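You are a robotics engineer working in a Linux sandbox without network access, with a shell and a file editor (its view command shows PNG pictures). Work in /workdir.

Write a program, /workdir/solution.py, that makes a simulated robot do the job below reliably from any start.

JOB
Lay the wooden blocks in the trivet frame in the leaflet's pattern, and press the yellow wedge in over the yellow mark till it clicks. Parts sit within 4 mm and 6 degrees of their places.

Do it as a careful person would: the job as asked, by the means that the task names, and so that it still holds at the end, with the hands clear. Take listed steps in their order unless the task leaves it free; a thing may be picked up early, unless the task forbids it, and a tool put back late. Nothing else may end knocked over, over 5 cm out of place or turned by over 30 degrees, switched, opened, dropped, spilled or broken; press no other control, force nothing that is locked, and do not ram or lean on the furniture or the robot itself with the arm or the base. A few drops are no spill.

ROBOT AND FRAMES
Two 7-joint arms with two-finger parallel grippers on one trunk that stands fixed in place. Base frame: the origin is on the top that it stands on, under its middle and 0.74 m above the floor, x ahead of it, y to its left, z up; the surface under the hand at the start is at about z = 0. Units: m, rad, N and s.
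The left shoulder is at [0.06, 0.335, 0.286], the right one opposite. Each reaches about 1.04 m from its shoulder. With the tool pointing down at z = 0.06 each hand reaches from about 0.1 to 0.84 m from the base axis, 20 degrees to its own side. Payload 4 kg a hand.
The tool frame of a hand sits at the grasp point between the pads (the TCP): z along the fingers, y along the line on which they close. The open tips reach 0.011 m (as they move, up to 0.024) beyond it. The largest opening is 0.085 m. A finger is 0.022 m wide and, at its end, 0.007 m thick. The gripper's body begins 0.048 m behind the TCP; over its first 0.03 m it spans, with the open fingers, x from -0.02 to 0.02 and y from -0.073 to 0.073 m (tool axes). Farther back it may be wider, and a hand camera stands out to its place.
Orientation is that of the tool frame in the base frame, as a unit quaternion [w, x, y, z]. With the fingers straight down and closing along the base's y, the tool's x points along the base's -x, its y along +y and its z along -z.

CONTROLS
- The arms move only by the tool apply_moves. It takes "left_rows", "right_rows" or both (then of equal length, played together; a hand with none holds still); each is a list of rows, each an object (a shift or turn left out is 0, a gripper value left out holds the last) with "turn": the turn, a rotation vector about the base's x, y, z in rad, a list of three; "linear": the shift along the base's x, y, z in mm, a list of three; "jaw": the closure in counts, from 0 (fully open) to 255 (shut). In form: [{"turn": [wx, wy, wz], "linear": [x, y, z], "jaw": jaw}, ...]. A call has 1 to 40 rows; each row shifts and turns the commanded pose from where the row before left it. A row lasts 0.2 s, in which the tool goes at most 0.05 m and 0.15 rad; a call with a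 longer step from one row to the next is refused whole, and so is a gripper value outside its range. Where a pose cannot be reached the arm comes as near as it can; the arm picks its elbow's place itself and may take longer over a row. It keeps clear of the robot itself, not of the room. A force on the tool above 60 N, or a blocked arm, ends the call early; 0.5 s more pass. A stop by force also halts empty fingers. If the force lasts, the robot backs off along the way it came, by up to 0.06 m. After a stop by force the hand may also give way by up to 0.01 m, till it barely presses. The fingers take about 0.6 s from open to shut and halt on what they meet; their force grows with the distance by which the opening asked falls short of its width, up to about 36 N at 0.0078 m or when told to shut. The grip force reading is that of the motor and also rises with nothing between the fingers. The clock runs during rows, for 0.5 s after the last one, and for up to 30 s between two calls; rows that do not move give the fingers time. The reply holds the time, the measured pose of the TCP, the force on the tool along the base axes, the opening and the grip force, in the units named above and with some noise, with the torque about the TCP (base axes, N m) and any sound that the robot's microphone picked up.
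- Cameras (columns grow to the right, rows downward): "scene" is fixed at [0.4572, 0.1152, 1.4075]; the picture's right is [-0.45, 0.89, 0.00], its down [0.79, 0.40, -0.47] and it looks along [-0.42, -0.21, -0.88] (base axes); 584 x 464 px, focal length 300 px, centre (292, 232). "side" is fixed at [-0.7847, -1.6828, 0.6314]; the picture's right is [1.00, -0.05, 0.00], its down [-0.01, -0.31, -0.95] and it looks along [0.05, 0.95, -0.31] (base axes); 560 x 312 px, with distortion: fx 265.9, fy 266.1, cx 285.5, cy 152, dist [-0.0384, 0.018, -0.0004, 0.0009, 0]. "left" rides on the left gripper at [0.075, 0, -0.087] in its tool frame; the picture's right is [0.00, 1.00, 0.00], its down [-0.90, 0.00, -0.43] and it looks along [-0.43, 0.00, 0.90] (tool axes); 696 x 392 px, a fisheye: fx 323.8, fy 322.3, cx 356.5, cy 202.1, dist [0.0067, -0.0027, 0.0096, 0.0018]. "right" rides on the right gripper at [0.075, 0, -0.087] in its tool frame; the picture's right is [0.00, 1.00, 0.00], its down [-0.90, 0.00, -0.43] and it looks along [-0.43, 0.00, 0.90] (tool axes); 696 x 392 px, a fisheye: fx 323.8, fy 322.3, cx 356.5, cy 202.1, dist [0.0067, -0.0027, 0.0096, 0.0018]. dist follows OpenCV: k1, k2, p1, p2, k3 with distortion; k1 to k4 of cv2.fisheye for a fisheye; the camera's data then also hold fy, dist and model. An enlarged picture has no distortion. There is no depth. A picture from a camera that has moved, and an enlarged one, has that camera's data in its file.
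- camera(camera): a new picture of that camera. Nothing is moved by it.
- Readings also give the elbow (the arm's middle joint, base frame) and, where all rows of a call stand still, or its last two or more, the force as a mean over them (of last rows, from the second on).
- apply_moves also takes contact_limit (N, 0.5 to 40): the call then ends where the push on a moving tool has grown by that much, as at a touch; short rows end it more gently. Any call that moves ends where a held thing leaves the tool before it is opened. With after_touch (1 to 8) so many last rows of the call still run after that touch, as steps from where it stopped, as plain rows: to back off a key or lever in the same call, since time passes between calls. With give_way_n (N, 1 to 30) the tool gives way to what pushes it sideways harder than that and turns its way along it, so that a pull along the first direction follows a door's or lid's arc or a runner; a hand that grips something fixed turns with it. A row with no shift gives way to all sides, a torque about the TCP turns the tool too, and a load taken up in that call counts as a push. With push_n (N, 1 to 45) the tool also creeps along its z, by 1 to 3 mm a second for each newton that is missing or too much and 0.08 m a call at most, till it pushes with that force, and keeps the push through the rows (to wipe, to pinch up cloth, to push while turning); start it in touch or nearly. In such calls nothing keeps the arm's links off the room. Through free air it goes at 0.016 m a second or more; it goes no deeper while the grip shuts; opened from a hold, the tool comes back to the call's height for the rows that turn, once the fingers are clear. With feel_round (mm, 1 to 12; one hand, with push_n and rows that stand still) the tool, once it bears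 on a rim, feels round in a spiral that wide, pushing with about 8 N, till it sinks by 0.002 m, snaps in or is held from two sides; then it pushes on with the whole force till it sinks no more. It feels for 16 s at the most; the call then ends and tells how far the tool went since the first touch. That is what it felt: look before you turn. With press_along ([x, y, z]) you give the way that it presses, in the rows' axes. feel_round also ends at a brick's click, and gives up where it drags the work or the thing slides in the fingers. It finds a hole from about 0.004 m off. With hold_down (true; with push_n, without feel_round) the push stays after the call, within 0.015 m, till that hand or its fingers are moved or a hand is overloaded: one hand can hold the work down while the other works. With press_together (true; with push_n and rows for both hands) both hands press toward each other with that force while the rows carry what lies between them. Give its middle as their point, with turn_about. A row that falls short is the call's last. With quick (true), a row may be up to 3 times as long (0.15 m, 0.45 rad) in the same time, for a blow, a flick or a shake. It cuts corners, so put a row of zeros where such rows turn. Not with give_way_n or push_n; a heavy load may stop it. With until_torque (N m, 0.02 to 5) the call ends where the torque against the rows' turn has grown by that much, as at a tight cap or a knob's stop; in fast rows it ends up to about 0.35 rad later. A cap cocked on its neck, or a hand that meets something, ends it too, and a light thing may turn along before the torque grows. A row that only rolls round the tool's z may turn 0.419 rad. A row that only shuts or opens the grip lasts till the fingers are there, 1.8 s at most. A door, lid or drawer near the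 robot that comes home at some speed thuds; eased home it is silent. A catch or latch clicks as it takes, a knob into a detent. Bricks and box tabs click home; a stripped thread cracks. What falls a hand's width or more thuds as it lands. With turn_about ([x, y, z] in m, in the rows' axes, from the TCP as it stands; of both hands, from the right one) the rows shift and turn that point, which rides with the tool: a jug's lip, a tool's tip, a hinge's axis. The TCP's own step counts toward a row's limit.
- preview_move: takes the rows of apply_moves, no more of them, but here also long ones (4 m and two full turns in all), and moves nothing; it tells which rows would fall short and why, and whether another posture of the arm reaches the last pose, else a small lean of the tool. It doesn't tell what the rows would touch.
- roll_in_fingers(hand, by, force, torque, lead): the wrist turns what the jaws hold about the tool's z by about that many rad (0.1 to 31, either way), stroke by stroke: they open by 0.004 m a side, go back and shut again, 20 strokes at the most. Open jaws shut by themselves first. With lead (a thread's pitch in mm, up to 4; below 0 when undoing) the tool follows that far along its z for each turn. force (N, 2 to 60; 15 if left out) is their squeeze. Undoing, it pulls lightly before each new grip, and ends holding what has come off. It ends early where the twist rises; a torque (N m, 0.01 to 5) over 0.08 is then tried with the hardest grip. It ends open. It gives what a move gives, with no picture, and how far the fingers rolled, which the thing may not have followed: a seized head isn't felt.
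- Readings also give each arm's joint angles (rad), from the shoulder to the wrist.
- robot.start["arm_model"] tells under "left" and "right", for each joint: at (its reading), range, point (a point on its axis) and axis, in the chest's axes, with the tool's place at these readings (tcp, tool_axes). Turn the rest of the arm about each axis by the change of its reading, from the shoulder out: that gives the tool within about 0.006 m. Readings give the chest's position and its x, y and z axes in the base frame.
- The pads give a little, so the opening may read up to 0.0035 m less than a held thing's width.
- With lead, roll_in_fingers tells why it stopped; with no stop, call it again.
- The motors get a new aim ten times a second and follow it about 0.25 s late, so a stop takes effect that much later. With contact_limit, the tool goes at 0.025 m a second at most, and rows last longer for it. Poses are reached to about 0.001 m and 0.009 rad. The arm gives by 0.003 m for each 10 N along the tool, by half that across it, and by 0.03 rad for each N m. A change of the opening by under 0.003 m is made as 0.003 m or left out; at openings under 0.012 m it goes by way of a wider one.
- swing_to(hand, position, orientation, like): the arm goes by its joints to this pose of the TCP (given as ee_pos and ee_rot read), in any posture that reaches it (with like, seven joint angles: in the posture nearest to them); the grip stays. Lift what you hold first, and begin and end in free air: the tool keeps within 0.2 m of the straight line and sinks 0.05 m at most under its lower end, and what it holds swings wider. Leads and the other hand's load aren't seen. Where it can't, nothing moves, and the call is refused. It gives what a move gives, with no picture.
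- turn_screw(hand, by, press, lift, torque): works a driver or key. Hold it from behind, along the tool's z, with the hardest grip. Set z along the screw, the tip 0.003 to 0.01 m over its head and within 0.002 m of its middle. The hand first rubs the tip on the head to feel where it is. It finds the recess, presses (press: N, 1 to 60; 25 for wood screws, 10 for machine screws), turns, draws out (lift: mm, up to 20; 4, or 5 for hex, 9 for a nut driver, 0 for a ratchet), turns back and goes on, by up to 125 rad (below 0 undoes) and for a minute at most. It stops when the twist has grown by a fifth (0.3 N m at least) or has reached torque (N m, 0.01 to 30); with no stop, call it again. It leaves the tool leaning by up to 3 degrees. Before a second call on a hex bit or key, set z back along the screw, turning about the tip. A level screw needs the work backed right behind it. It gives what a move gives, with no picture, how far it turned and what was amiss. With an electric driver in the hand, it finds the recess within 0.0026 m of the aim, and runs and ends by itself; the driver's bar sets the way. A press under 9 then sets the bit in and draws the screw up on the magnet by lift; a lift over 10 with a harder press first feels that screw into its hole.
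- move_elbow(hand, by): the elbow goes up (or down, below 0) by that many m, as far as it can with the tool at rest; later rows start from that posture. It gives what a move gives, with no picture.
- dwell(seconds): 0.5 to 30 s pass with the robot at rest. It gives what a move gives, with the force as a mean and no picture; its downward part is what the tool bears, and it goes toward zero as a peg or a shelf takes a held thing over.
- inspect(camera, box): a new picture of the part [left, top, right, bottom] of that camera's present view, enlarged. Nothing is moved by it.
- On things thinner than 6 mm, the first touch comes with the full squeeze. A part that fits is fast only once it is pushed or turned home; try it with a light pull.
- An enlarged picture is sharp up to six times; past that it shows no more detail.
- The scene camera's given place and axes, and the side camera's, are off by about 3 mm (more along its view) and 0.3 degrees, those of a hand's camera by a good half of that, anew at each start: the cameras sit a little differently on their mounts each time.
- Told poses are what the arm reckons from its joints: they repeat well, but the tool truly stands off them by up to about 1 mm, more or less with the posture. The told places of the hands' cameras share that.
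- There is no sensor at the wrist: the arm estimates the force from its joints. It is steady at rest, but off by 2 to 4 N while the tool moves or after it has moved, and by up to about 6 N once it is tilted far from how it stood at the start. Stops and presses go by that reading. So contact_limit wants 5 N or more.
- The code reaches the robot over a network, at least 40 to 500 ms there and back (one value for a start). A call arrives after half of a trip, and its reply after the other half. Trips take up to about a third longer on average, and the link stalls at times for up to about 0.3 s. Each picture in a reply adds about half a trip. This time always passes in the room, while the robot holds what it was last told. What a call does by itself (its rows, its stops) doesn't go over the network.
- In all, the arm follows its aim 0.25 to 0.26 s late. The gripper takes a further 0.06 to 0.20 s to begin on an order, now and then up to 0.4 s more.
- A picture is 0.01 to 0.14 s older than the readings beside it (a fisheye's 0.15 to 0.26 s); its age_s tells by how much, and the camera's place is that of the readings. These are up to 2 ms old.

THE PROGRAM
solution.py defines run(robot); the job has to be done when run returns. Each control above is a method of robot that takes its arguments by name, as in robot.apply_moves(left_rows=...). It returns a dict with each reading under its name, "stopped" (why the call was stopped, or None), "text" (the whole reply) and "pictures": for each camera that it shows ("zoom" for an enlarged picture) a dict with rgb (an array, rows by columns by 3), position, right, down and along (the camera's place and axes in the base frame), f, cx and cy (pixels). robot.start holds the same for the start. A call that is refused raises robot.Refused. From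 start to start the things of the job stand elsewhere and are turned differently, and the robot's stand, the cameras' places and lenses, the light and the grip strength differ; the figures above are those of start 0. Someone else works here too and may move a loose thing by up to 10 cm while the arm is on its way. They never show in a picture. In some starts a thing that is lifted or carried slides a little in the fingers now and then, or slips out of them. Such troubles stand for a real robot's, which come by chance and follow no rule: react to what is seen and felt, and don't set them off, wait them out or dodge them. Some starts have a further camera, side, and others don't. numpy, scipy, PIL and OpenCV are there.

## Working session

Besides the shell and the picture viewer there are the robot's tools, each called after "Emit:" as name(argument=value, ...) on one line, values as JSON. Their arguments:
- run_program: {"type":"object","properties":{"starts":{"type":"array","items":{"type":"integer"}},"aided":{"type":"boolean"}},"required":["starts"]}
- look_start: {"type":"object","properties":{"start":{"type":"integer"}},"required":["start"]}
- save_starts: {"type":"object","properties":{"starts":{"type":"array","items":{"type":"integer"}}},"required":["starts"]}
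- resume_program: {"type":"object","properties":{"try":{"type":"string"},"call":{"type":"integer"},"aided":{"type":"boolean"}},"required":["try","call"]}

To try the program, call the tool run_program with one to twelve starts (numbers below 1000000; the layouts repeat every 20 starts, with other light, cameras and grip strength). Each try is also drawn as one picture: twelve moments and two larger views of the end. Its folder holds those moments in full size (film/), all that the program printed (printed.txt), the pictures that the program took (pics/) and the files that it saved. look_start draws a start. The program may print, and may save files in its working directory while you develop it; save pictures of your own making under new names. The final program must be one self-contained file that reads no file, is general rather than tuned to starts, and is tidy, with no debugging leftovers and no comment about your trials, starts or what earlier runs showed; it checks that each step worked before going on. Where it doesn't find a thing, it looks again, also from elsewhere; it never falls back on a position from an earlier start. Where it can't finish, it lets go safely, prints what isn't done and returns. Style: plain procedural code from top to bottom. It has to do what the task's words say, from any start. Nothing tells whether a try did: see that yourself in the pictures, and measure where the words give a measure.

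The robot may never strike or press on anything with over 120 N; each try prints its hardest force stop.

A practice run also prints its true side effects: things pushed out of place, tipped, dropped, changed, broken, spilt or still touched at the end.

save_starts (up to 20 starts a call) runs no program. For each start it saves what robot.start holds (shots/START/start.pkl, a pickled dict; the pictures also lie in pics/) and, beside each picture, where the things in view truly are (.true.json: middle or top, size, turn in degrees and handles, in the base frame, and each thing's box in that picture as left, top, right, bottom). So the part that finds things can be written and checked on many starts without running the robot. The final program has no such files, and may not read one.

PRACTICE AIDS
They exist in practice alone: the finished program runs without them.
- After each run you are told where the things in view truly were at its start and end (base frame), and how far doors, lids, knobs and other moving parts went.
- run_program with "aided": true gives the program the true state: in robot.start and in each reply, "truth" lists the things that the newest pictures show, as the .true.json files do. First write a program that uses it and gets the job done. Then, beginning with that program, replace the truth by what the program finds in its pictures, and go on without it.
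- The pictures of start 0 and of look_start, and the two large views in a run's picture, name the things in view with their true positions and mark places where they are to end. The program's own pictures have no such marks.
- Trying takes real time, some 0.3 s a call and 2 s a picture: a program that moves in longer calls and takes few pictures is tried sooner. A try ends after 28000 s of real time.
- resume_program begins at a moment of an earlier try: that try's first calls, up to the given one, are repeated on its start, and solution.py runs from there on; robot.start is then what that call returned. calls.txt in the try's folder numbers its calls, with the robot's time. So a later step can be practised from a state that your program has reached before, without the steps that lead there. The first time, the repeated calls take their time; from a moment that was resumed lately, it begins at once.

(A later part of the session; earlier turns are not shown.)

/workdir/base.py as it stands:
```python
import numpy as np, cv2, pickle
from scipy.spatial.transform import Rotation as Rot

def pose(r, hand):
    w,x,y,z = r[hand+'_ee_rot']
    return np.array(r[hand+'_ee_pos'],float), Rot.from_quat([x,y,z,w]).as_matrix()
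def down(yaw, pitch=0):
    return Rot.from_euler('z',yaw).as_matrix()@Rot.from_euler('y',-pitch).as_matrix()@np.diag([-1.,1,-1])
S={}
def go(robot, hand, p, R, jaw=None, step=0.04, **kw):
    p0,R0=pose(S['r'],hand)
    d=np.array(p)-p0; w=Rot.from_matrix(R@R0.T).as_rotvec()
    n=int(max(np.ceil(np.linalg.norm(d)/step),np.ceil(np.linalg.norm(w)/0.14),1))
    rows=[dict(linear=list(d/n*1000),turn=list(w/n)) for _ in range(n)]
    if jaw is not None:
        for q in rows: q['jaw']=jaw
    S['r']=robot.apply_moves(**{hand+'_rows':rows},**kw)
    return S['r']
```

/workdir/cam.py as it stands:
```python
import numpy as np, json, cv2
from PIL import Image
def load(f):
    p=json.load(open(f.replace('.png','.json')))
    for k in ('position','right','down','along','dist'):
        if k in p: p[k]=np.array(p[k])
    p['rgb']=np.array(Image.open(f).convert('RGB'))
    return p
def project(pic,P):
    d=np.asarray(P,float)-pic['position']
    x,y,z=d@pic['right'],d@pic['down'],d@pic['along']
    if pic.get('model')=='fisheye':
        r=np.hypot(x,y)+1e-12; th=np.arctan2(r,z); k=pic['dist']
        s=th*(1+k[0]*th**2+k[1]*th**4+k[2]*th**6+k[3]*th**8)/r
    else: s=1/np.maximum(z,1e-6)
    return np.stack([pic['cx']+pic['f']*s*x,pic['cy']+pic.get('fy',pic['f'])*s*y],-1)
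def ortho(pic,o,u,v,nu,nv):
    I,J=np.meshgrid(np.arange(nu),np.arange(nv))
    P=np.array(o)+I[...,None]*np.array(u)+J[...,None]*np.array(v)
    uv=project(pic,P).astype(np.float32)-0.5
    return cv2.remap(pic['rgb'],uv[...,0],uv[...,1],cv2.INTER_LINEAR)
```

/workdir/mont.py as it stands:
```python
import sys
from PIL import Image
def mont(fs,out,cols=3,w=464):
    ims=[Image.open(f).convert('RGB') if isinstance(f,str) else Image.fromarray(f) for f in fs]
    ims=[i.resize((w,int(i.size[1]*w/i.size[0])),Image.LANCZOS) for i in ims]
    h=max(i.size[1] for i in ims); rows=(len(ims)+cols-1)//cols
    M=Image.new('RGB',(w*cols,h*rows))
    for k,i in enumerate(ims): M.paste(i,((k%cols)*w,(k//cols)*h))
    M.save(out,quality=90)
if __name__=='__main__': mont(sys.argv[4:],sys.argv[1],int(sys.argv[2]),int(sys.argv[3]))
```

View /workdir/pics/a.jpg

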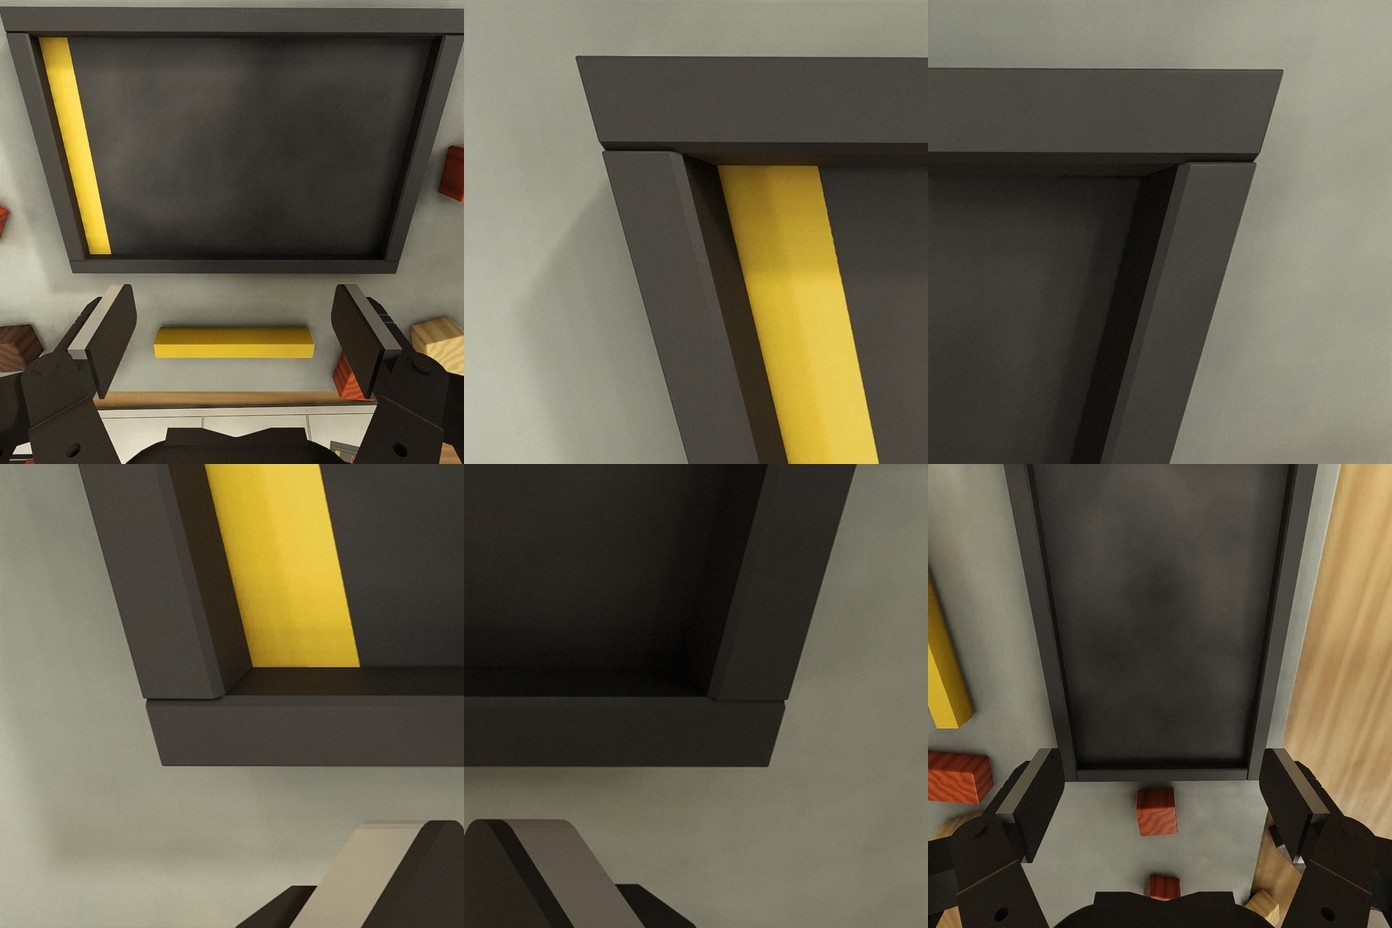

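View /workdir/pics/b.jpg

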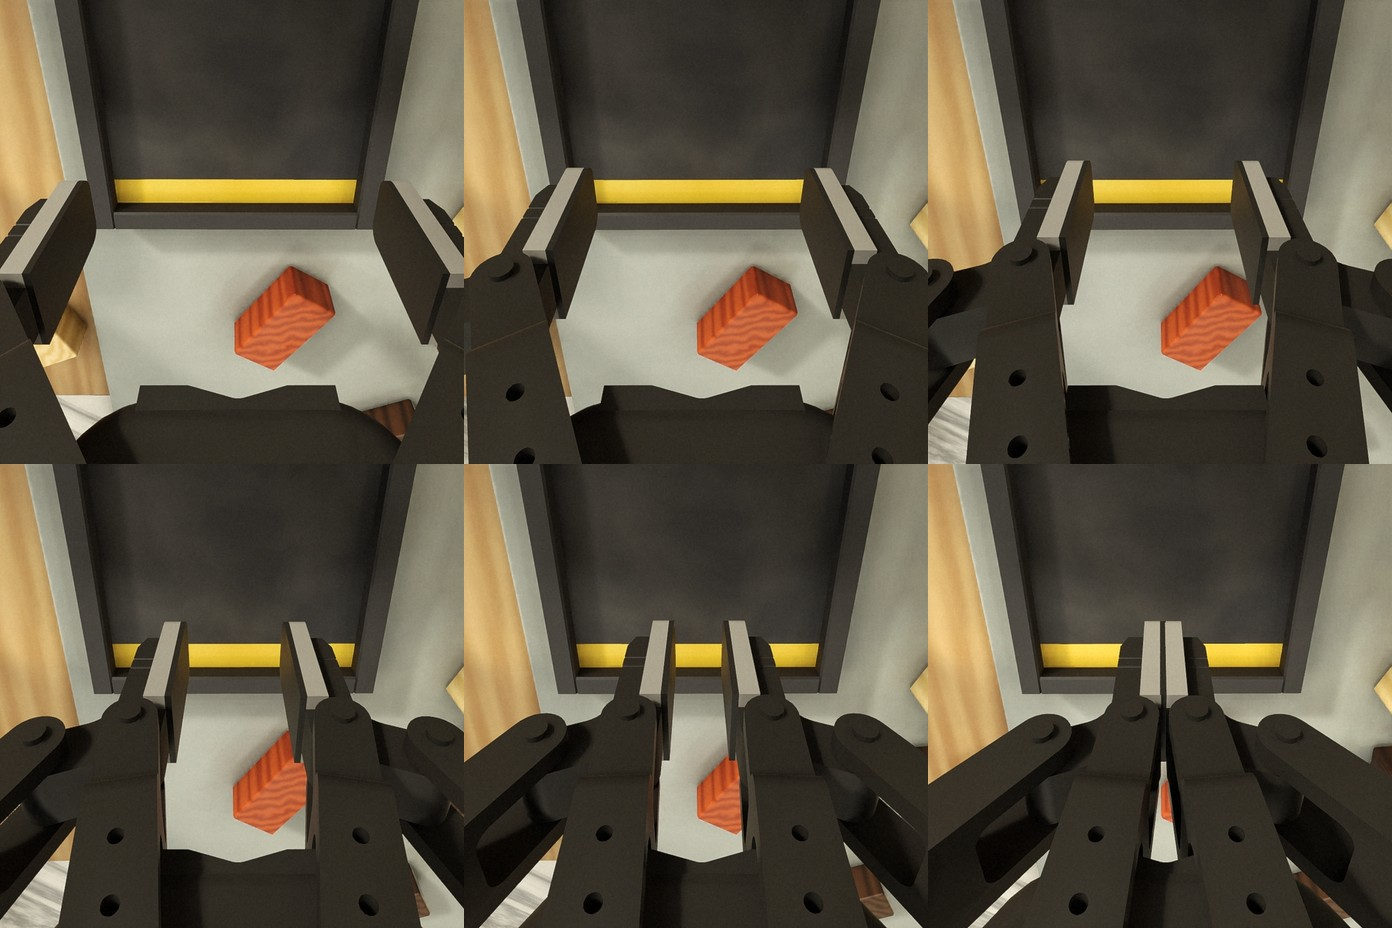

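```bash
cd /workdir; cat > m1.py <<'E'
from cam import *
from scipy.ndimage import gaussian_filter1d
from scipy.signal import find_peaks
def prof(f,o,u,v,n,m=40):
    p=load(f'runs/005_start7/pics/{f}_zoom.png')
    im=ortho(p,o,np.array(u)*5e-5,np.array(v)*1e-4,n,m).astype(float).mean(0)
    g=gaussian_filter1d(np.log(im.sum(1)+20),2,order=1); a=abs(g)
    k,_=find_peaks(a,height=0.004)
    ax=np.argmax(np.abs(u))
    return p['position'],[(round((o[ax]+i*5e-5*u[ax])*1000,2),int(g[i]*1000)) for i in k]
z=0.027
for f in ('012','013','015','034'): print(f,'y-',*prof(f,[0.24 if f=='013' else 0.32,-0.142,z],[0,1,0],[1,0,0],900))
for f in ('012','014','016','023'): print(f,'y+',*prof(f,[0.24 if f=='014' else 0.32,0.05,z],[0,1,0],[1,0,0],660))
for f in ('012','013','034','023'): print(f,'x-',*prof(f,[0.21,-0.105 if f!='023' else 0.03,z],[1,0,0],[0,1,0],500))
for f in ('012','015','034','023'): print(f,'x+',*prof(f,[0.335,-0.105 if f!='023' else 0.03,z],[1,0,0],[0,1,0],500))
for f in ('024','025','026','027','035','036','037','038'):
    p=load(f'runs/005_start7/pics/{f}_zoom.png'); print(f,p['position'],p['f'],p['cx'],p['cy'])
E
python3 m1.py
```

```text
012 y- [ 0.2567 -0.0299  0.1885] [(np.float64(-136.1), -49), (np.float64(-135.45), 5), (np.float64(-125.55), -35), (np.float64(-124.35), -5), (np.float64(-122.1), -23), (np.float64(-121.5), 107), (np.float64(-120.65), -6), (np.float64(-119.9), 6), (np.float64(-108.5), 5), (np.float64(-107.7), -85), (np.float64(-107.0), 13)]
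013 y- [ 0.2567 -0.0298  0.1886] [(np.float64(-135.9), -110), (np.float64(-135.6), 17), (np.float64(-126.95), 8), (np.float64(-125.3), -96), (np.float64(-124.9), -4), (np.float64(-122.65), 4), (np.float64(-121.6), -5), (np.float64(-121.3), -12), (np.float64(-121.0), 185), (np.float64(-114.75), 4), (np.float64(-107.55), -153), (np.float64(-107.25), 5)]
015 y- [ 0.2567 -0.0299  0.1886] [(np.float64(-136.25), -121), (np.float64(-135.95), 10), (np.float64(-127.3), -15), (np.float64(-125.65), -59), (np.float64(-121.7), -9), (np.float64(-121.4), 165), (np.float64(-119.9), 4), (np.float64(-115.0), 4), (np.float64(-107.9), -168)]
034 y- [0.2857 0.001  0.1882] [(np.float64(-137.65), -30), (np.float64(-137.1), -24), (np.float64(-128.7), -6), (np.float64(-127.65), 6), (np.float64(-126.9), -28), (np.float64(-126.4), -21), (np.float64(-125.85), 5), (np.float64(-124.05), -5), (np.float64(-122.35), -8), (np.float64(-121.4), 93), (np.float64(-120.1), -7), (np.float64(-119.55), 4), (np.float64(-108.55), 4), (np.float64(-107.3), -77), (np.float64(-106.35), 11)]
012 y+ [ 0.2567 -0.0299  0.1885] [(np.float64(50.5), -5), (np.float64(51.35), 4), (np.float64(56.65), -5), (np.float64(57.25), -6), (np.float64(58.75), -10), (np.float64(59.35), -5), (np.float64(59.9), -8), (np.float64(61.0), -9), (np.float64(62.55), -9), (np.float64(63.5), -22), (np.float64(64.25), 5), (np.float64(65.6), 7), (np.float64(67.25), -6), (np.float64(67.85), 68), (np.float64(68.8), -4), (np.float64(69.55), 19), (np.float64(77.6), -7), (np.float64(78.3), 63), (np.float64(79.1), -6)]
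014 y+ [ 0.2567 -0.0298  0.1886] [(np.float64(53.45), -5), (np.float64(54.2), -6), (np.float64(57.9), -5), (np.float64(59.1), -7), (np.float64(59.6), -12), (np.float64(59.75), -13), (np.float64(61.15), -4), (np.float64(62.85), -4), (np.float64(63.7), -72), (np.float64(64.1), -6), (np.float64(64.35), 7), (np.float64(64.65), -4), (np.float64(64.95), 5), (np.float64(66.35), 5), (np.float64(66.6), -4), (np.float64(66.8), 5), (np.float64(67.15), -4), (np.float64(68.15), 165), (np.float64(69.8), 40), (np.float64(78.6), 123)]
016 y+ [ 0.2567 -0.0299  0.1886] [(np.float64(54.85), -6), (np.float64(55.85), -4), (np.float64(56.95), -6), (np.float64(58.0), -4), (np.float64(58.8), -11), (np.float64(59.1), -10), (np.float64(59.7), -4), (np.float64(60.2), -5), (np.float64(61.1), -6), (np.float64(61.5), 4), (np.float64(61.75), -10), (np.float64(63.15), -19), (np.float64(63.55), -7), (np.float64(63.75), 4), (np.float64(64.05), 5), (np.float64(65.1), 5), (np.float64(65.65), -8), (np.float64(66.05), 8), (np.float64(67.3), -5), (np.float64(67.9), 119), (np.float64(69.55), 7), (np.float64(78.35), 153)]
023 y+ [ 0.2867 -0.0593  0.1885] [(np.float64(55.6), -4), (np.float64(57.9), -7), (np.float64(58.45), -10), (np.float64(59.7), -8), (np.float64(60.15), -7), (np.float64(61.8), -13), (np.float64(61.95), -13), (np.float64(62.45), -8), (np.float64(63.0), 5), (np.float64(65.25), 5), (np.float64(65.75), 11), (np.float64(65.9), 11), (np.float64(67.05), -8), (np.float64(67.55), 31), (np.float64(68.05), 49), (np.float64(68.75), -5), (np.float64(69.9), 11), (np.float64(77.75), -9), (np.float64(78.2), 49)]
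012 x- [ 0.2567 -0.0299  0.1885] [(np.float64(214.15), 556), (np.float64(216.2), 4), (np.float64(216.65), -95), (np.float64(217.1), 7), (np.float64(225.15), 8), (np.float64(225.65), -75), (np.float64(226.05), 10), (np.float64(226.85), -18), (np.float64(228.15), 32), (np.float64(228.75), 4), (np.float64(229.5), 8), (np.float64(230.35), 6), (np.float64(230.85), 4), (np.float64(232.2), 4)]
013 x- [ 0.2567 -0.0298  0.1886] [(np.float64(210.85), 616), (np.float64(216.55), -132), (np.float64(216.9), 6), (np.float64(225.55), -118), (np.float64(226.75), -20), (np.float64(227.2), 5), (np.float64(227.5), -5), (np.float64(227.75), -8), (np.float64(228.35), 30), (np.float64(228.85), 16), (np.float64(229.5), 4), (np.float64(230.25), 4), (np.float64(230.75), 5), (np.float64(231.95), 4)]
034 x- [0.2857 0.001  0.1882] [(np.float64(215.4), 5), (np.float64(216.3), -59), (np.float64(216.95), 7), (np.float64(224.2), 4), (np.float64(225.2), -52), (np.float64(225.8), 6), (np.float64(226.55), -36), (np.float64(227.2), 6), (np.float64(228.35), -4), (np.float64(229.0), 33), (np.float64(230.55), 7), (np.float64(231.7), 4), (np.float64(232.65), 4), (np.float64(234.75), 4)]
023 x- [ 0.2867 -0.0593  0.1885] [(np.float64(215.65), -45), (np.float64(223.75), 6), (np.float64(224.65), -71), (np.float64(225.25), 8), (np.float64(226.0), -29), (np.float64(227.05), -7), (np.float64(227.65), -6), (np.float64(228.3), 4), (np.float64(229.65), 8), (np.float64(230.3), 12), (np.float64(230.8), 10), (np.float64(231.9), 18), (np.float64(232.75), 9), (np.float64(233.95), 5), (np.float64(234.45), 4)]
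012 x+ [ 0.2567 -0.0299  0.1885] [(np.float64(341.4), -4), (np.float64(342.25), -5), (np.float64(342.85), -27), (np.float64(344.7), 4), (np.float64(345.2), 6), (np.float64(346.2), -10), (np.float64(346.65), 48), (np.float64(348.7), 4), (np.float64(356.8), -12), (np.float64(357.25), 54), (np.float64(358.4), -9)]
015 x+ [ 0.2567 -0.0299  0.1886] [(np.float64(335.85), -4), (np.float64(336.95), -4), (np.float64(340.0), -5), (np.float64(342.85), -42), (np.float64(343.2), 7), (np.float64(343.5), 9), (np.float64(343.9), 6), (np.float64(344.55), 4), (np.float64(346.95), 93), (np.float64(348.6), 7), (np.float64(357.15), -13), (np.float64(357.5), 98)]
034 x+ [0.2857 0.001  0.1882] [(np.float64(340.0), -6), (np.float64(342.6), -5), (np.float64(343.9), -18), (np.float64(344.6), 4), (np.float64(345.85), -6), (np.float64(346.55), 41), (np.float64(347.4), -6), (np.float64(348.1), 11), (np.float64(356.2), -5), (np.float64(356.95), 45)]
023 x+ [ 0.2867 -0.0593  0.1885] [(np.float64(336.15), -4), (np.float64(337.15), -6), (np.float64(337.75), -10), (np.float64(339.25), -8), (np.float64(340.3), 6), (np.float64(341.0), -6), (np.float64(341.9), -5), (np.float64(343.3), -12), (np.float64(343.8), -4), (np.float64(344.2), 4), (np.float64(344.8), 10), (np.float64(345.9), 50), (np.float64(346.7), -5), (np.float64(355.55), -7), (np.float64(356.2), 63), (np.float64(358.7), 4)]
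024 [ 0.2867 -0.0593  0.1885] 1772.3 -448.3 1416.4
025 [ 0.2867 -0.0593  0.1884] 2422.8 -420.1 -157.1
026 [ 0.2867 -0.0593  0.1884] 1752.3 1171.5 1409.8
027 [ 0.2867 -0.0593  0.1884] 2426.6 1108.9 -165.4
035 [0.2857 0.001  0.1882] 2430.3 1101.9 -174.4
036 [0.2857 0.001  0.1882] 1768.3 1149.7 1414.8
037 [0.2857 0.001  0.1882] 2411.5 -425.7 -171.5
038 [0.2857 0.001  0.1882] 1758.3 -471.1 1412.3
```

```bash
cd /workdir; cat > kin.py <<'E'
import numpy as np, pickle
from scipy.spatial.transform import Rotation as Rot
st=pickle.load(open('/workdir/shots/7/start.pkl','rb'))
def fk(m,q,chest):
    R=np.eye(3); t=np.zeros(3); pts=[];axs=[]
    for a,p,d in zip(np.array(m['axis']),np.array(m['point']),np.array(q)-m['at']):
        pts.append(R@p+t); axs.append(R@a)
        Q=Rot.from_rotvec(a/np.linalg.norm(a)*d).as_matrix()
        t=t+R@(p-Q@p); R=R@Q
    return R@m['tcp']+t+chest, R@np.array(m['tool_axes']).T, np.array(pts)+chest, np.array(axs)
if __name__=='__main__':
    np.set_printoptions(precision=4,suppress=True)
    for h in ('left','right'):
        p,R,pts,ax=fk(st['arm_model'][h],np.zeros(7),np.array(st['chest position']))
        print(h,p,R,pts,ax,sep='\n')
E
python3 kin.py
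cat base.py cam.py > solution.py; cat >> solution.py <<'E'
CAM=np.array([0.075,0,-0.087])
def both(robot,goals):
    ds={};n=1
    for h,(p,R) in goals.items():
        p0,R0=pose(S['r'],h); d=np.array(p)-p0; w=Rot.from_matrix(R@R0.T).as_rotvec(); ds[h]=(d,w)
        n=int(max(n,np.ceil(np.linalg.norm(d)/0.04),np.ceil(np.linalg.norm(w)/0.14)))
    S['r']=robot.apply_moves(**{h+'_rows':[dict(linear=list(d/n*1000),turn=list(w/n))]*n+[dict()] for h,(d,w) in ds.items()})
def at(c,R): return np.array(c)-R@CAM,R
def run(robot):
    S['r']=robot.start; out={'start':robot.start,'views':[],'fing':[]}
    def snap(h,tag,box=None):
        r=robot.camera(camera=h) if box is None else robot.inspect(camera=h,box=box)
        pic=list(r['pictures'].values())[0]
        out['views'].append(dict(pic,hand=h,tag=tag,pose=pose(S['r'],h),width=S['r'][h+'_width'],q=S['r'][h+'_joint angles'],truth=r['truth']))
    R=down(0,-0.44)
    both(robot,{'left':at([0.40,0.30,0.40],R),'right':at([0.40,-0.32,0.40],R)})
    for h in('left','right'): snap(h,'survey'); snap(h,'fingers',[176,230,536,350])
    both(robot,{'left':at([0.40,0.04,0.40],R),'right':at([0.40,-0.45,0.40],R)})
    for h in('left','right'): snap(h,'survey')
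    both(robot,{'left':at([0.40,0.42,0.40],R),'right':at([0.40,-0.08,0.40],R)})
    for h in('left','right'): snap(h,'survey')
    both(robot,{'left':at([0.40,0.30,0.40],R),'right':at([0.40,-0.32,0.40],R)})
    T=[t for t in out['views'][0]['truth']+out['views'][2]['truth'] if 'block' in t['name']]
    seen=set()
    for t in T:
        c=np.array(t['centre'])
        if tuple(c) in seen or (t['tilt']==0 and (c[2]>0.015 or 'maple' not in t['name'])): continue
        seen.add(tuple(c))
        h='left' if c[1]>0 else 'right'
        base=np.array([0.06,0.33 if h=='left' else -0.33,0])
        a=np.clip(np.arctan2(*(c-base)[1::-1]),-0.6,0.6)
        for da in(-0.6,0.6):
            yaw=a+da; Rv=down(yaw,-0.75); ax=Rv@np.array([-0.43,0,0.9]); ax=Rv@np.array([-0.6,0,0.8])
            both(robot,{h:at(c-0.22*ax,Rv)})
            p,Rn=pose(S['r'],h)
            pic=dict(robot.start['pictures'][h],position=p+Rn@CAM,right=Rn@[0,1,0],down=Rn@[-0.9026,0,-0.4305],along=Rn@[-0.4305,0,0.9026])
            u,v=project(pic,c); half=100
            u=np.clip(u,half,696-half); v=np.clip(v,half,392-half)
            snap(h,('close',t),[int(u-half),int(v-half),int(u+half),int(v+half)])
        both(robot,{h:at([0.40,base[1],0.40],R)})
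    pickle.dump(out,open('data.pkl','wb'))
E
```

```text
left
[0.0599 0.3286 1.3303]
[[-1.      0.0001 -0.    ]
 [-0.0001 -1.      0.    ]
 [-0.      0.      1.    ]]
[[0.06   0.3299 0.1574]
 [0.06   0.3352 0.2857]
 [0.06   0.3416 0.4961]
 [0.06   0.3352 0.7065]
 [0.06   0.3289 0.915 ]
 [0.06   0.3287 1.0208]
 [0.06   0.3285 1.1883]]
[[ 0.      0.     -1.    ]
 [-0.      1.      0.    ]
 [ 0.     -0.      1.    ]
 [-0.0001  1.      0.    ]
 [ 0.     -0.0001  1.    ]
 [-0.0001  1.      0.    ]
 [-0.      0.      1.    ]]
right
[ 0.0599 -0.3287  1.3304]
[[-1. -0.  0.]
 [ 0. -1.  0.]
 [ 0.  0.  1.]]
[[ 0.06   -0.3301  0.1574]
 [ 0.06   -0.3355  0.2857]
 [ 0.0599 -0.3418  0.4961]
 [ 0.0599 -0.3355  0.7065]
 [ 0.06   -0.3291  0.915 ]
 [ 0.0599 -0.3289  1.0209]
 [ 0.0599 -0.3288  1.1884]]
[[ 0.      0.      1.    ]
 [ 0.      1.      0.    ]
 [-0.     -0.0001 -1.    ]
 [ 0.0001  1.     -0.0001]
 [-0.0001 -0.0001 -1.    ]
 [-0.      1.     -0.    ]
 [-0.     -0.     -1.    ]]
```

Emit:
run_program(starts=[0,1,2,3,4,5], aided=true)

```text
start 0: the program ran to its end; ended at 18 s after 17 calls; force stops 0; side effects: none; picture: runs/006_start0/film.png
truly, at the start (base frame, m): trivet frame middle [0.267, -0.024, 0.017], turned -7.0 degrees; long walnut block middle [0.252, -0.417, 0.021], turned -150.0 degrees; long maple block middle [0.356, -0.156, 0.021], turned -95.0 degrees; long cherry block middle [0.453, -0.32, 0.021], turned -66.0 degrees; square maple block middle [0.217, 0.33, 0.021], turned 62.0 degrees; long cherry block middle [0.344, 0.323, 0.021], turned 168.0 degrees; long walnut block middle [0.339, -0.239, 0.021], turned 48.0 degrees; square maple block middle [0.264, -0.247, 0.021], turned -163.0 degrees; square cherry block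 middle [0.286, 0.148, 0.021], turned -165.0 degrees; long walnut block middle [0.136, 0.24, 0.011], turned -13.0 degrees; long maple block middle [0.387, -0.397, 0.021], turned -28.0 degrees; square cherry block middle [0.3, 0.26, 0.021], turned -94.0 degrees; long maple block middle [0.489, 0.063, 0.021], turned 96.0 degrees; long cherry block middle [0.424, 0.028, 0.021], turned -111.0 degrees; long walnut block middle [0.172, -0.303, 0.017], turned 16.0 degrees; locking wedge middle [0.43, -0.097, 0.017], turned 30.0 degrees
truly, at the end (base frame, m): trivet frame middle [0.267, -0.024, 0.017], turned -7.0 degrees; long walnut block middle [0.252, -0.417, 0.021], turned -150.0 degrees; long maple block middle [0.356, -0.156, 0.021], turned -95.0 degrees; long cherry block middle [0.453, -0.32, 0.021], turned -66.0 degrees; square maple block middle [0.217, 0.33, 0.021], turned 62.0 degrees; long cherry block middle [0.344, 0.323, 0.021], turned 168.0 degrees; long walnut block middle [0.339, -0.239, 0.021], turned 48.0 degrees; square maple block middle [0.264, -0.247, 0.021], turned -163.0 degrees; square cherry block middle [0.286, 0.148, 0.021], turned -165.0 degrees; long walnut block middle [0.136, 0.24, 0.011], turned -13.0 degrees; long maple block middle [0.387, -0.397, 0.021], turned -28.0 degrees; square cherry block middle [0.3, 0.26, 0.021], turned -94.0 degrees; long maple block middle [0.489, 0.063, 0.021], turned 96.0 degrees; long cherry block middle [0.424, 0.028, 0.021], turned -111.0 degrees; long walnut block middle [0.172, -0.303, 0.017], turned 16.0 degrees; locking wedge middle [0.43, -0.097, 0.017], turned 30.0 degrees

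start 1: the program ran to its end; ended at 25 s after 22 calls; force stops 0; side effects: none; picture: runs/006_start1/film.png
truly, at the start (base frame, m): trivet frame middle [0.266, -0.014, 0.017], turned 2.0 degrees; long walnut block middle [0.406, -0.363, 0.021], turned -18.0 degrees; long maple block middle [0.365, -0.22, 0.021], turned -93.0 degrees; long cherry block middle [0.3, -0.22, 0.021], turned -91.0 degrees; square maple block middle [0.229, 0.287, 0.021], turned 14.0 degrees; long cherry block middle [0.385, 0.257, 0.021], turned -89.0 degrees; long walnut block middle [0.43, -0.22, 0.021], turned -84.0 degrees; square maple block middle [0.176, -0.343, 0.015], turned -19.0 degrees; square cherry block middle [0.3, 0.114, 0.021], turned -98.0 degrees; long walnut block middle [0.218, 0.203, 0.021], turned -141.0 degrees; long maple block middle [0.309, -0.372, 0.021], turned 19.0 degrees; square cherry block middle [0.284, 0.335, 0.021], turned 174.0 degrees; long maple block middle [0.365, 0.16, 0.021], turned -89.0 degrees; long cherry block middle [0.456, -0.132, 0.021], turned -137.0 degrees; long walnut block middle [0.189, -0.274, 0.02], turned -26.0 degrees; locking wedge middle [0.452, 0.018, 0.017], turned 135.0 degrees
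truly, at the end (base frame, m): trivet frame middle [0.266, -0.014, 0.017], turned 2.0 degrees; long walnut block middle [0.406, -0.363, 0.021], turned -18.0 degrees; long maple block middle [0.365, -0.22, 0.021], turned -93.0 degrees; long cherry block middle [0.3, -0.22, 0.021], turned -91.0 degrees; square maple block middle [0.229, 0.287, 0.021], turned 14.0 degrees; long cherry block middle [0.385, 0.257, 0.021], turned -89.0 degrees; long walnut block middle [0.43, -0.22, 0.021], turned -84.0 degrees; square maple block middle [0.176, -0.343, 0.015], turned -19.0 degrees; square cherry block middle [0.3, 0.114, 0.021], turned -98.0 degrees; long walnut block middle [0.218, 0.203, 0.021], turned -141.0 degrees; long maple block middle [0.309, -0.372, 0.021], turned 19.0 degrees; square cherry block middle [0.284, 0.335, 0.021], turned 174.0 degrees; long maple block middle [0.365, 0.16, 0.021], turned -89.0 degrees; long cherry block middle [0.456, -0.132, 0.021], turned -137.0 degrees; long walnut block middle [0.189, -0.274, 0.02], turned -26.0 degrees; locking wedge middle [0.452, 0.018, 0.017], turned 135.0 degrees

start 2: the program ran to its end; ended at 22 s after 17 calls; force stops 0; side effects: none; picture: runs/006_start2/film.png
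truly, at the start (base frame, m): trivet frame middle [0.231, -0.196, 0.019], turned 114.0 degrees; long walnut block middle [0.338, -0.457, 0.021], turned 79.0 degrees; long maple block middle [0.415, -0.25, 0.021], turned -170.0 degrees; long cherry block middle [0.449, -0.39, 0.021], turned -161.0 degrees; square maple block middle [0.258, 0.311, 0.021], turned 85.0 degrees; long cherry block middle [0.396, 0.216, 0.021], turned 135.0 degrees; long walnut block middle [0.48, -0.093, 0.021], turned -49.0 degrees; square maple block middle [0.153, -0.383, 0.011], turned 155.0 degrees; square cherry block middle [0.301, 0.046, 0.021], turned -47.0 degrees; long walnut block middle [0.137, 0.167, 0.011], turned -84.0 degrees; long maple block middle [0.341, -0.372, 0.021], turned 124.0 degrees; square cherry block middle [0.298, 0.212, 0.021], turned -94.0 degrees; long maple block middle [0.398, 0.033, 0.021], turned 53.0 degrees; long cherry block middle [0.394, 0.115, 0.021], turned -122.0 degrees; long walnut block middle [0.207, -0.373, 0.021], turned -81.0 degrees; locking wedge middle [0.419, -0.078, 0.021], turned 0.0 degrees
truly, at the end (base frame, m): trivet frame middle [0.231, -0.196, 0.019], turned 114.0 degrees; long walnut block middle [0.338, -0.457, 0.021], turned 79.0 degrees; long maple block middle [0.415, -0.25, 0.021], turned -170.0 degrees; long cherry block middle [0.449, -0.39, 0.021], turned -161.0 degrees; square maple block middle [0.258, 0.311, 0.021], turned 85.0 degrees; long cherry block middle [0.396, 0.216, 0.021], turned 135.0 degrees; long walnut block middle [0.48, -0.093, 0.021], turned -49.0 degrees; square maple block middle [0.153, -0.383, 0.011], turned 155.0 degrees; square cherry block middle [0.301, 0.046, 0.021], turned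 -47.0 degrees; long walnut block middle [0.137, 0.167, 0.011], turned -84.0 degrees; long maple block middle [0.341, -0.372, 0.021], turned 124.0 degrees; square cherry block middle [0.298, 0.212, 0.021], turned -94.0 degrees; long maple block middle [0.398, 0.033, 0.021], turned 53.0 degrees; long cherry block middle [0.394, 0.115, 0.021], turned -122.0 degrees; long walnut block middle [0.207, -0.373, 0.021], turned -81.0 degrees; locking wedge middle [0.419, -0.078, 0.021], turned 0.0 degrees

start 3: the program ran to its end; ended at 31 s after 22 calls; force stops 0; side effects: none; picture: runs/006_start3/film.png
truly, at the start (base frame, m): trivet frame middle [0.285, 0.07, 0.019], turned -90.0 degrees; long walnut block middle [0.358, -0.285, 0.021], turned 77.0 degrees; long maple block middle [0.365, -0.12, 0.021], turned -93.0 degrees; long cherry block middle [0.309, -0.12, 0.021], turned -94.0 degrees; square maple block middle [0.145, 0.396, 0.011], turned 143.0 degrees; long cherry block middle [0.427, 0.382, 0.021], turned 39.0 degrees; long walnut block middle [0.449, -0.132, 0.021], turned 154.0 degrees; square maple block middle [0.259, -0.303, 0.021], turned -58.0 degrees; square cherry block middle [0.282, 0.307, 0.021], turned -37.0 degrees; long walnut block middle [0.173, 0.24, 0.016], turned -109.0 degrees; long maple block middle [0.435, -0.231, 0.021], turned 18.0 degrees; square cherry block middle [0.296, 0.386, 0.021], turned 79.0 degrees; long maple block middle [0.468, 0.249, 0.021], turned -2.0 degrees; long cherry block middle [0.419, 0.177, 0.021], turned -151.0 degrees; long walnut block middle [0.245, -0.131, 0.021], turned -97.0 degrees; locking wedge middle [0.449, 0.002, 0.017], turned -129.0 degrees
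truly, at the end (base frame, m): trivet frame middle [0.285, 0.07, 0.019], turned -90.0 degrees; long walnut block middle [0.358, -0.285, 0.021], turned 77.0 degrees; long maple block middle [0.365, -0.12, 0.021], turned -93.0 degrees; long cherry block middle [0.309, -0.12, 0.021], turned -94.0 degrees; square maple block middle [0.145, 0.396, 0.011], turned 143.0 degrees; long cherry block middle [0.427, 0.382, 0.021], turned 39.0 degrees; long walnut block middle [0.449, -0.132, 0.021], turned 154.0 degrees; square maple block middle [0.259, -0.303, 0.021], turned -58.0 degrees; square cherry block middle [0.282, 0.307, 0.021], turned -37.0 degrees; long walnut block middle [0.173, 0.24, 0.016], turned -109.0 degrees; long maple block middle [0.435, -0.231, 0.021], turned 18.0 degrees; square cherry block middle [0.296, 0.386, 0.021], turned 79.0 degrees; long maple block middle [0.468, 0.249, 0.021], turned -2.0 degrees; long cherry block middle [0.419, 0.177, 0.021], turned -151.0 degrees; long walnut block middle [0.245, -0.131, 0.021], turned -97.0 degrees; locking wedge middle [0.449, 0.002, 0.017], turned -129.0 degrees

start 4: the program ran to its end; ended at 21 s after 17 calls; force stops 0; side effects: none; picture: runs/006_start4/film.png
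truly, at the start (base frame, m): trivet frame middle [0.285, 0.07, 0.019], turned -90.0 degrees; long walnut block middle [0.421, -0.238, 0.021], turned 113.0 degrees; long maple block middle [0.48, 0.128, 0.021], turned 94.0 degrees; long cherry block middle [0.3, -0.12, 0.021], turned -91.0 degrees; square maple block middle [0.18, 0.23, 0.016], turned -59.0 degrees; long cherry block middle [0.378, 0.411, 0.021], turned 12.0 degrees; long walnut block middle [0.463, -0.132, 0.021], turned 157.0 degrees; square maple block middle [0.237, -0.19, 0.021], turned 77.0 degrees; square cherry block middle [0.314, 0.245, 0.021], turned 78.0 degrees; long walnut block middle [0.232, 0.289, 0.021], turned 176.0 degrees; long maple block middle [0.353, -0.313, 0.021], turned -1.0 degrees; square cherry block middle [0.289, 0.352, 0.021], turned -127.0 degrees; long maple block middle [0.411, 0.189, 0.021], turned 19.0 degrees; long cherry block middle [0.441, 0.246, 0.021], turned 173.0 degrees; long walnut block middle [0.15, -0.244, 0.011], turned 124.0 degrees; locking wedge middle [0.439, 0.011, 0.017], turned -110.0 degrees
truly, at the end (base frame, m): trivet frame middle [0.285, 0.07, 0.019], turned -90.0 degrees; long walnut block middle [0.421, -0.238, 0.021], turned 113.0 degrees; long maple block middle [0.48, 0.128, 0.021], turned 94.0 degrees; long cherry block middle [0.3, -0.12, 0.021], turned -91.0 degrees; square maple block middle [0.18, 0.23, 0.016], turned -59.0 degrees; long cherry block middle [0.378, 0.411, 0.021], turned 12.0 degrees; long walnut block middle [0.463, -0.132, 0.021], turned 157.0 degrees; square maple block middle [0.237, -0.19, 0.021], turned 77.0 degrees; square cherry block middle [0.314, 0.245, 0.021], turned 78.0 degrees; long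 walnut block middle [0.232, 0.289, 0.021], turned 176.0 degrees; long maple block middle [0.353, -0.313, 0.021], turned -1.0 degrees; square cherry block middle [0.289, 0.352, 0.021], turned -127.0 degrees; long maple block middle [0.411, 0.189, 0.021], turned 19.0 degrees; long cherry block middle [0.441, 0.246, 0.021], turned 173.0 degrees; long walnut block middle [0.15, -0.244, 0.011], turned 124.0 degrees; locking wedge middle [0.439, 0.011, 0.017], turned -110.0 degrees

start 5: the program ran to its end; ended at 26 s after 22 calls; force stops 0; side effects: none; picture: runs/006_start5/film.png
truly, at the start (base frame, m): trivet frame middle [0.285, -0.13, 0.019], turned -90.0 degrees; long walnut block middle [0.259, -0.516, 0.021], turned -124.0 degrees; long maple block middle [0.459, -0.206, 0.021], turned 90.0 degrees; long cherry block middle [0.296, -0.297, 0.021], turned -113.0 degrees; square maple block middle [0.147, 0.15, 0.011], turned -80.0 degrees; long cherry block middle [0.307, 0.239, 0.021], turned -38.0 degrees; long walnut block middle [0.384, -0.283, 0.021], turned -66.0 degrees; square maple block middle [0.159, -0.316, 0.011], turned 104.0 degrees; square cherry block middle [0.31, 0.037, 0.021], turned 76.0 degrees; long walnut block middle [0.222, 0.233, 0.021], turned -63.0 degrees; long maple block middle [0.394, -0.512, 0.021], turned -106.0 degrees; square cherry block middle [0.296, 0.088, 0.021], turned 1.0 degrees; long maple block middle [0.431, -0.021, 0.021], turned 12.0 degrees; long cherry block middle [0.395, 0.056, 0.021], turned 44.0 degrees; long walnut block middle [0.157, -0.457, 0.011], turned 144.0 degrees; locking wedge middle [0.451, -0.107, 0.017], turned -101.0 degrees
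truly, at the end (base frame, m): trivet frame middle [0.285, -0.13, 0.019], turned -90.0 degrees; long walnut block middle [0.259, -0.516, 0.021], turned -124.0 degrees; long maple block middle [0.459, -0.206, 0.021], turned 90.0 degrees; long cherry block middle [0.296, -0.297, 0.021], turned -113.0 degrees; square maple block middle [0.147, 0.15, 0.011], turned -80.0 degrees; long cherry block middle [0.307, 0.239, 0.021], turned -38.0 degrees; long walnut block middle [0.384, -0.283, 0.021], turned -66.0 degrees; square maple block middle [0.159, -0.316, 0.011], turned 104.0 degrees; square cherry block middle [0.31, 0.037, 0.021], turned 76.0 degrees; long walnut block middle [0.222, 0.233, 0.021], turned -63.0 degrees; long maple block middle [0.394, -0.512, 0.021], turned -106.0 degrees; square cherry block middle [0.296, 0.088, 0.021], turned 1.0 degrees; long maple block middle [0.431, -0.021, 0.021], turned 12.0 degrees; long cherry block middle [0.395, 0.056, 0.021], turned 44.0 degrees; long walnut block middle [0.157, -0.457, 0.011], turned 144.0 degrees; locking wedge middle [0.451, -0.107, 0.017], turned -101.0 degrees
```

```bash
cd /workdir; ls runs/006_start0; python3 -c "
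import pickle
from mont import mont
D=[pickle.load(open(f'runs/006_start{s}/data.pkl','rb')) for s in range(6)]
mont([v['rgb'] for d in D for v in d['views'][:3] if v['tag']=='survey'],'pics/a.jpg',3,600)
mont([v['rgb'] for d in D for v in d['views'] if v['tag'][0]=='close'],'pics/b.jpg',6,260)
"
```

```text
calls.txt
data.pkl
film
film.png
pics
printed.txt
solution.py
```

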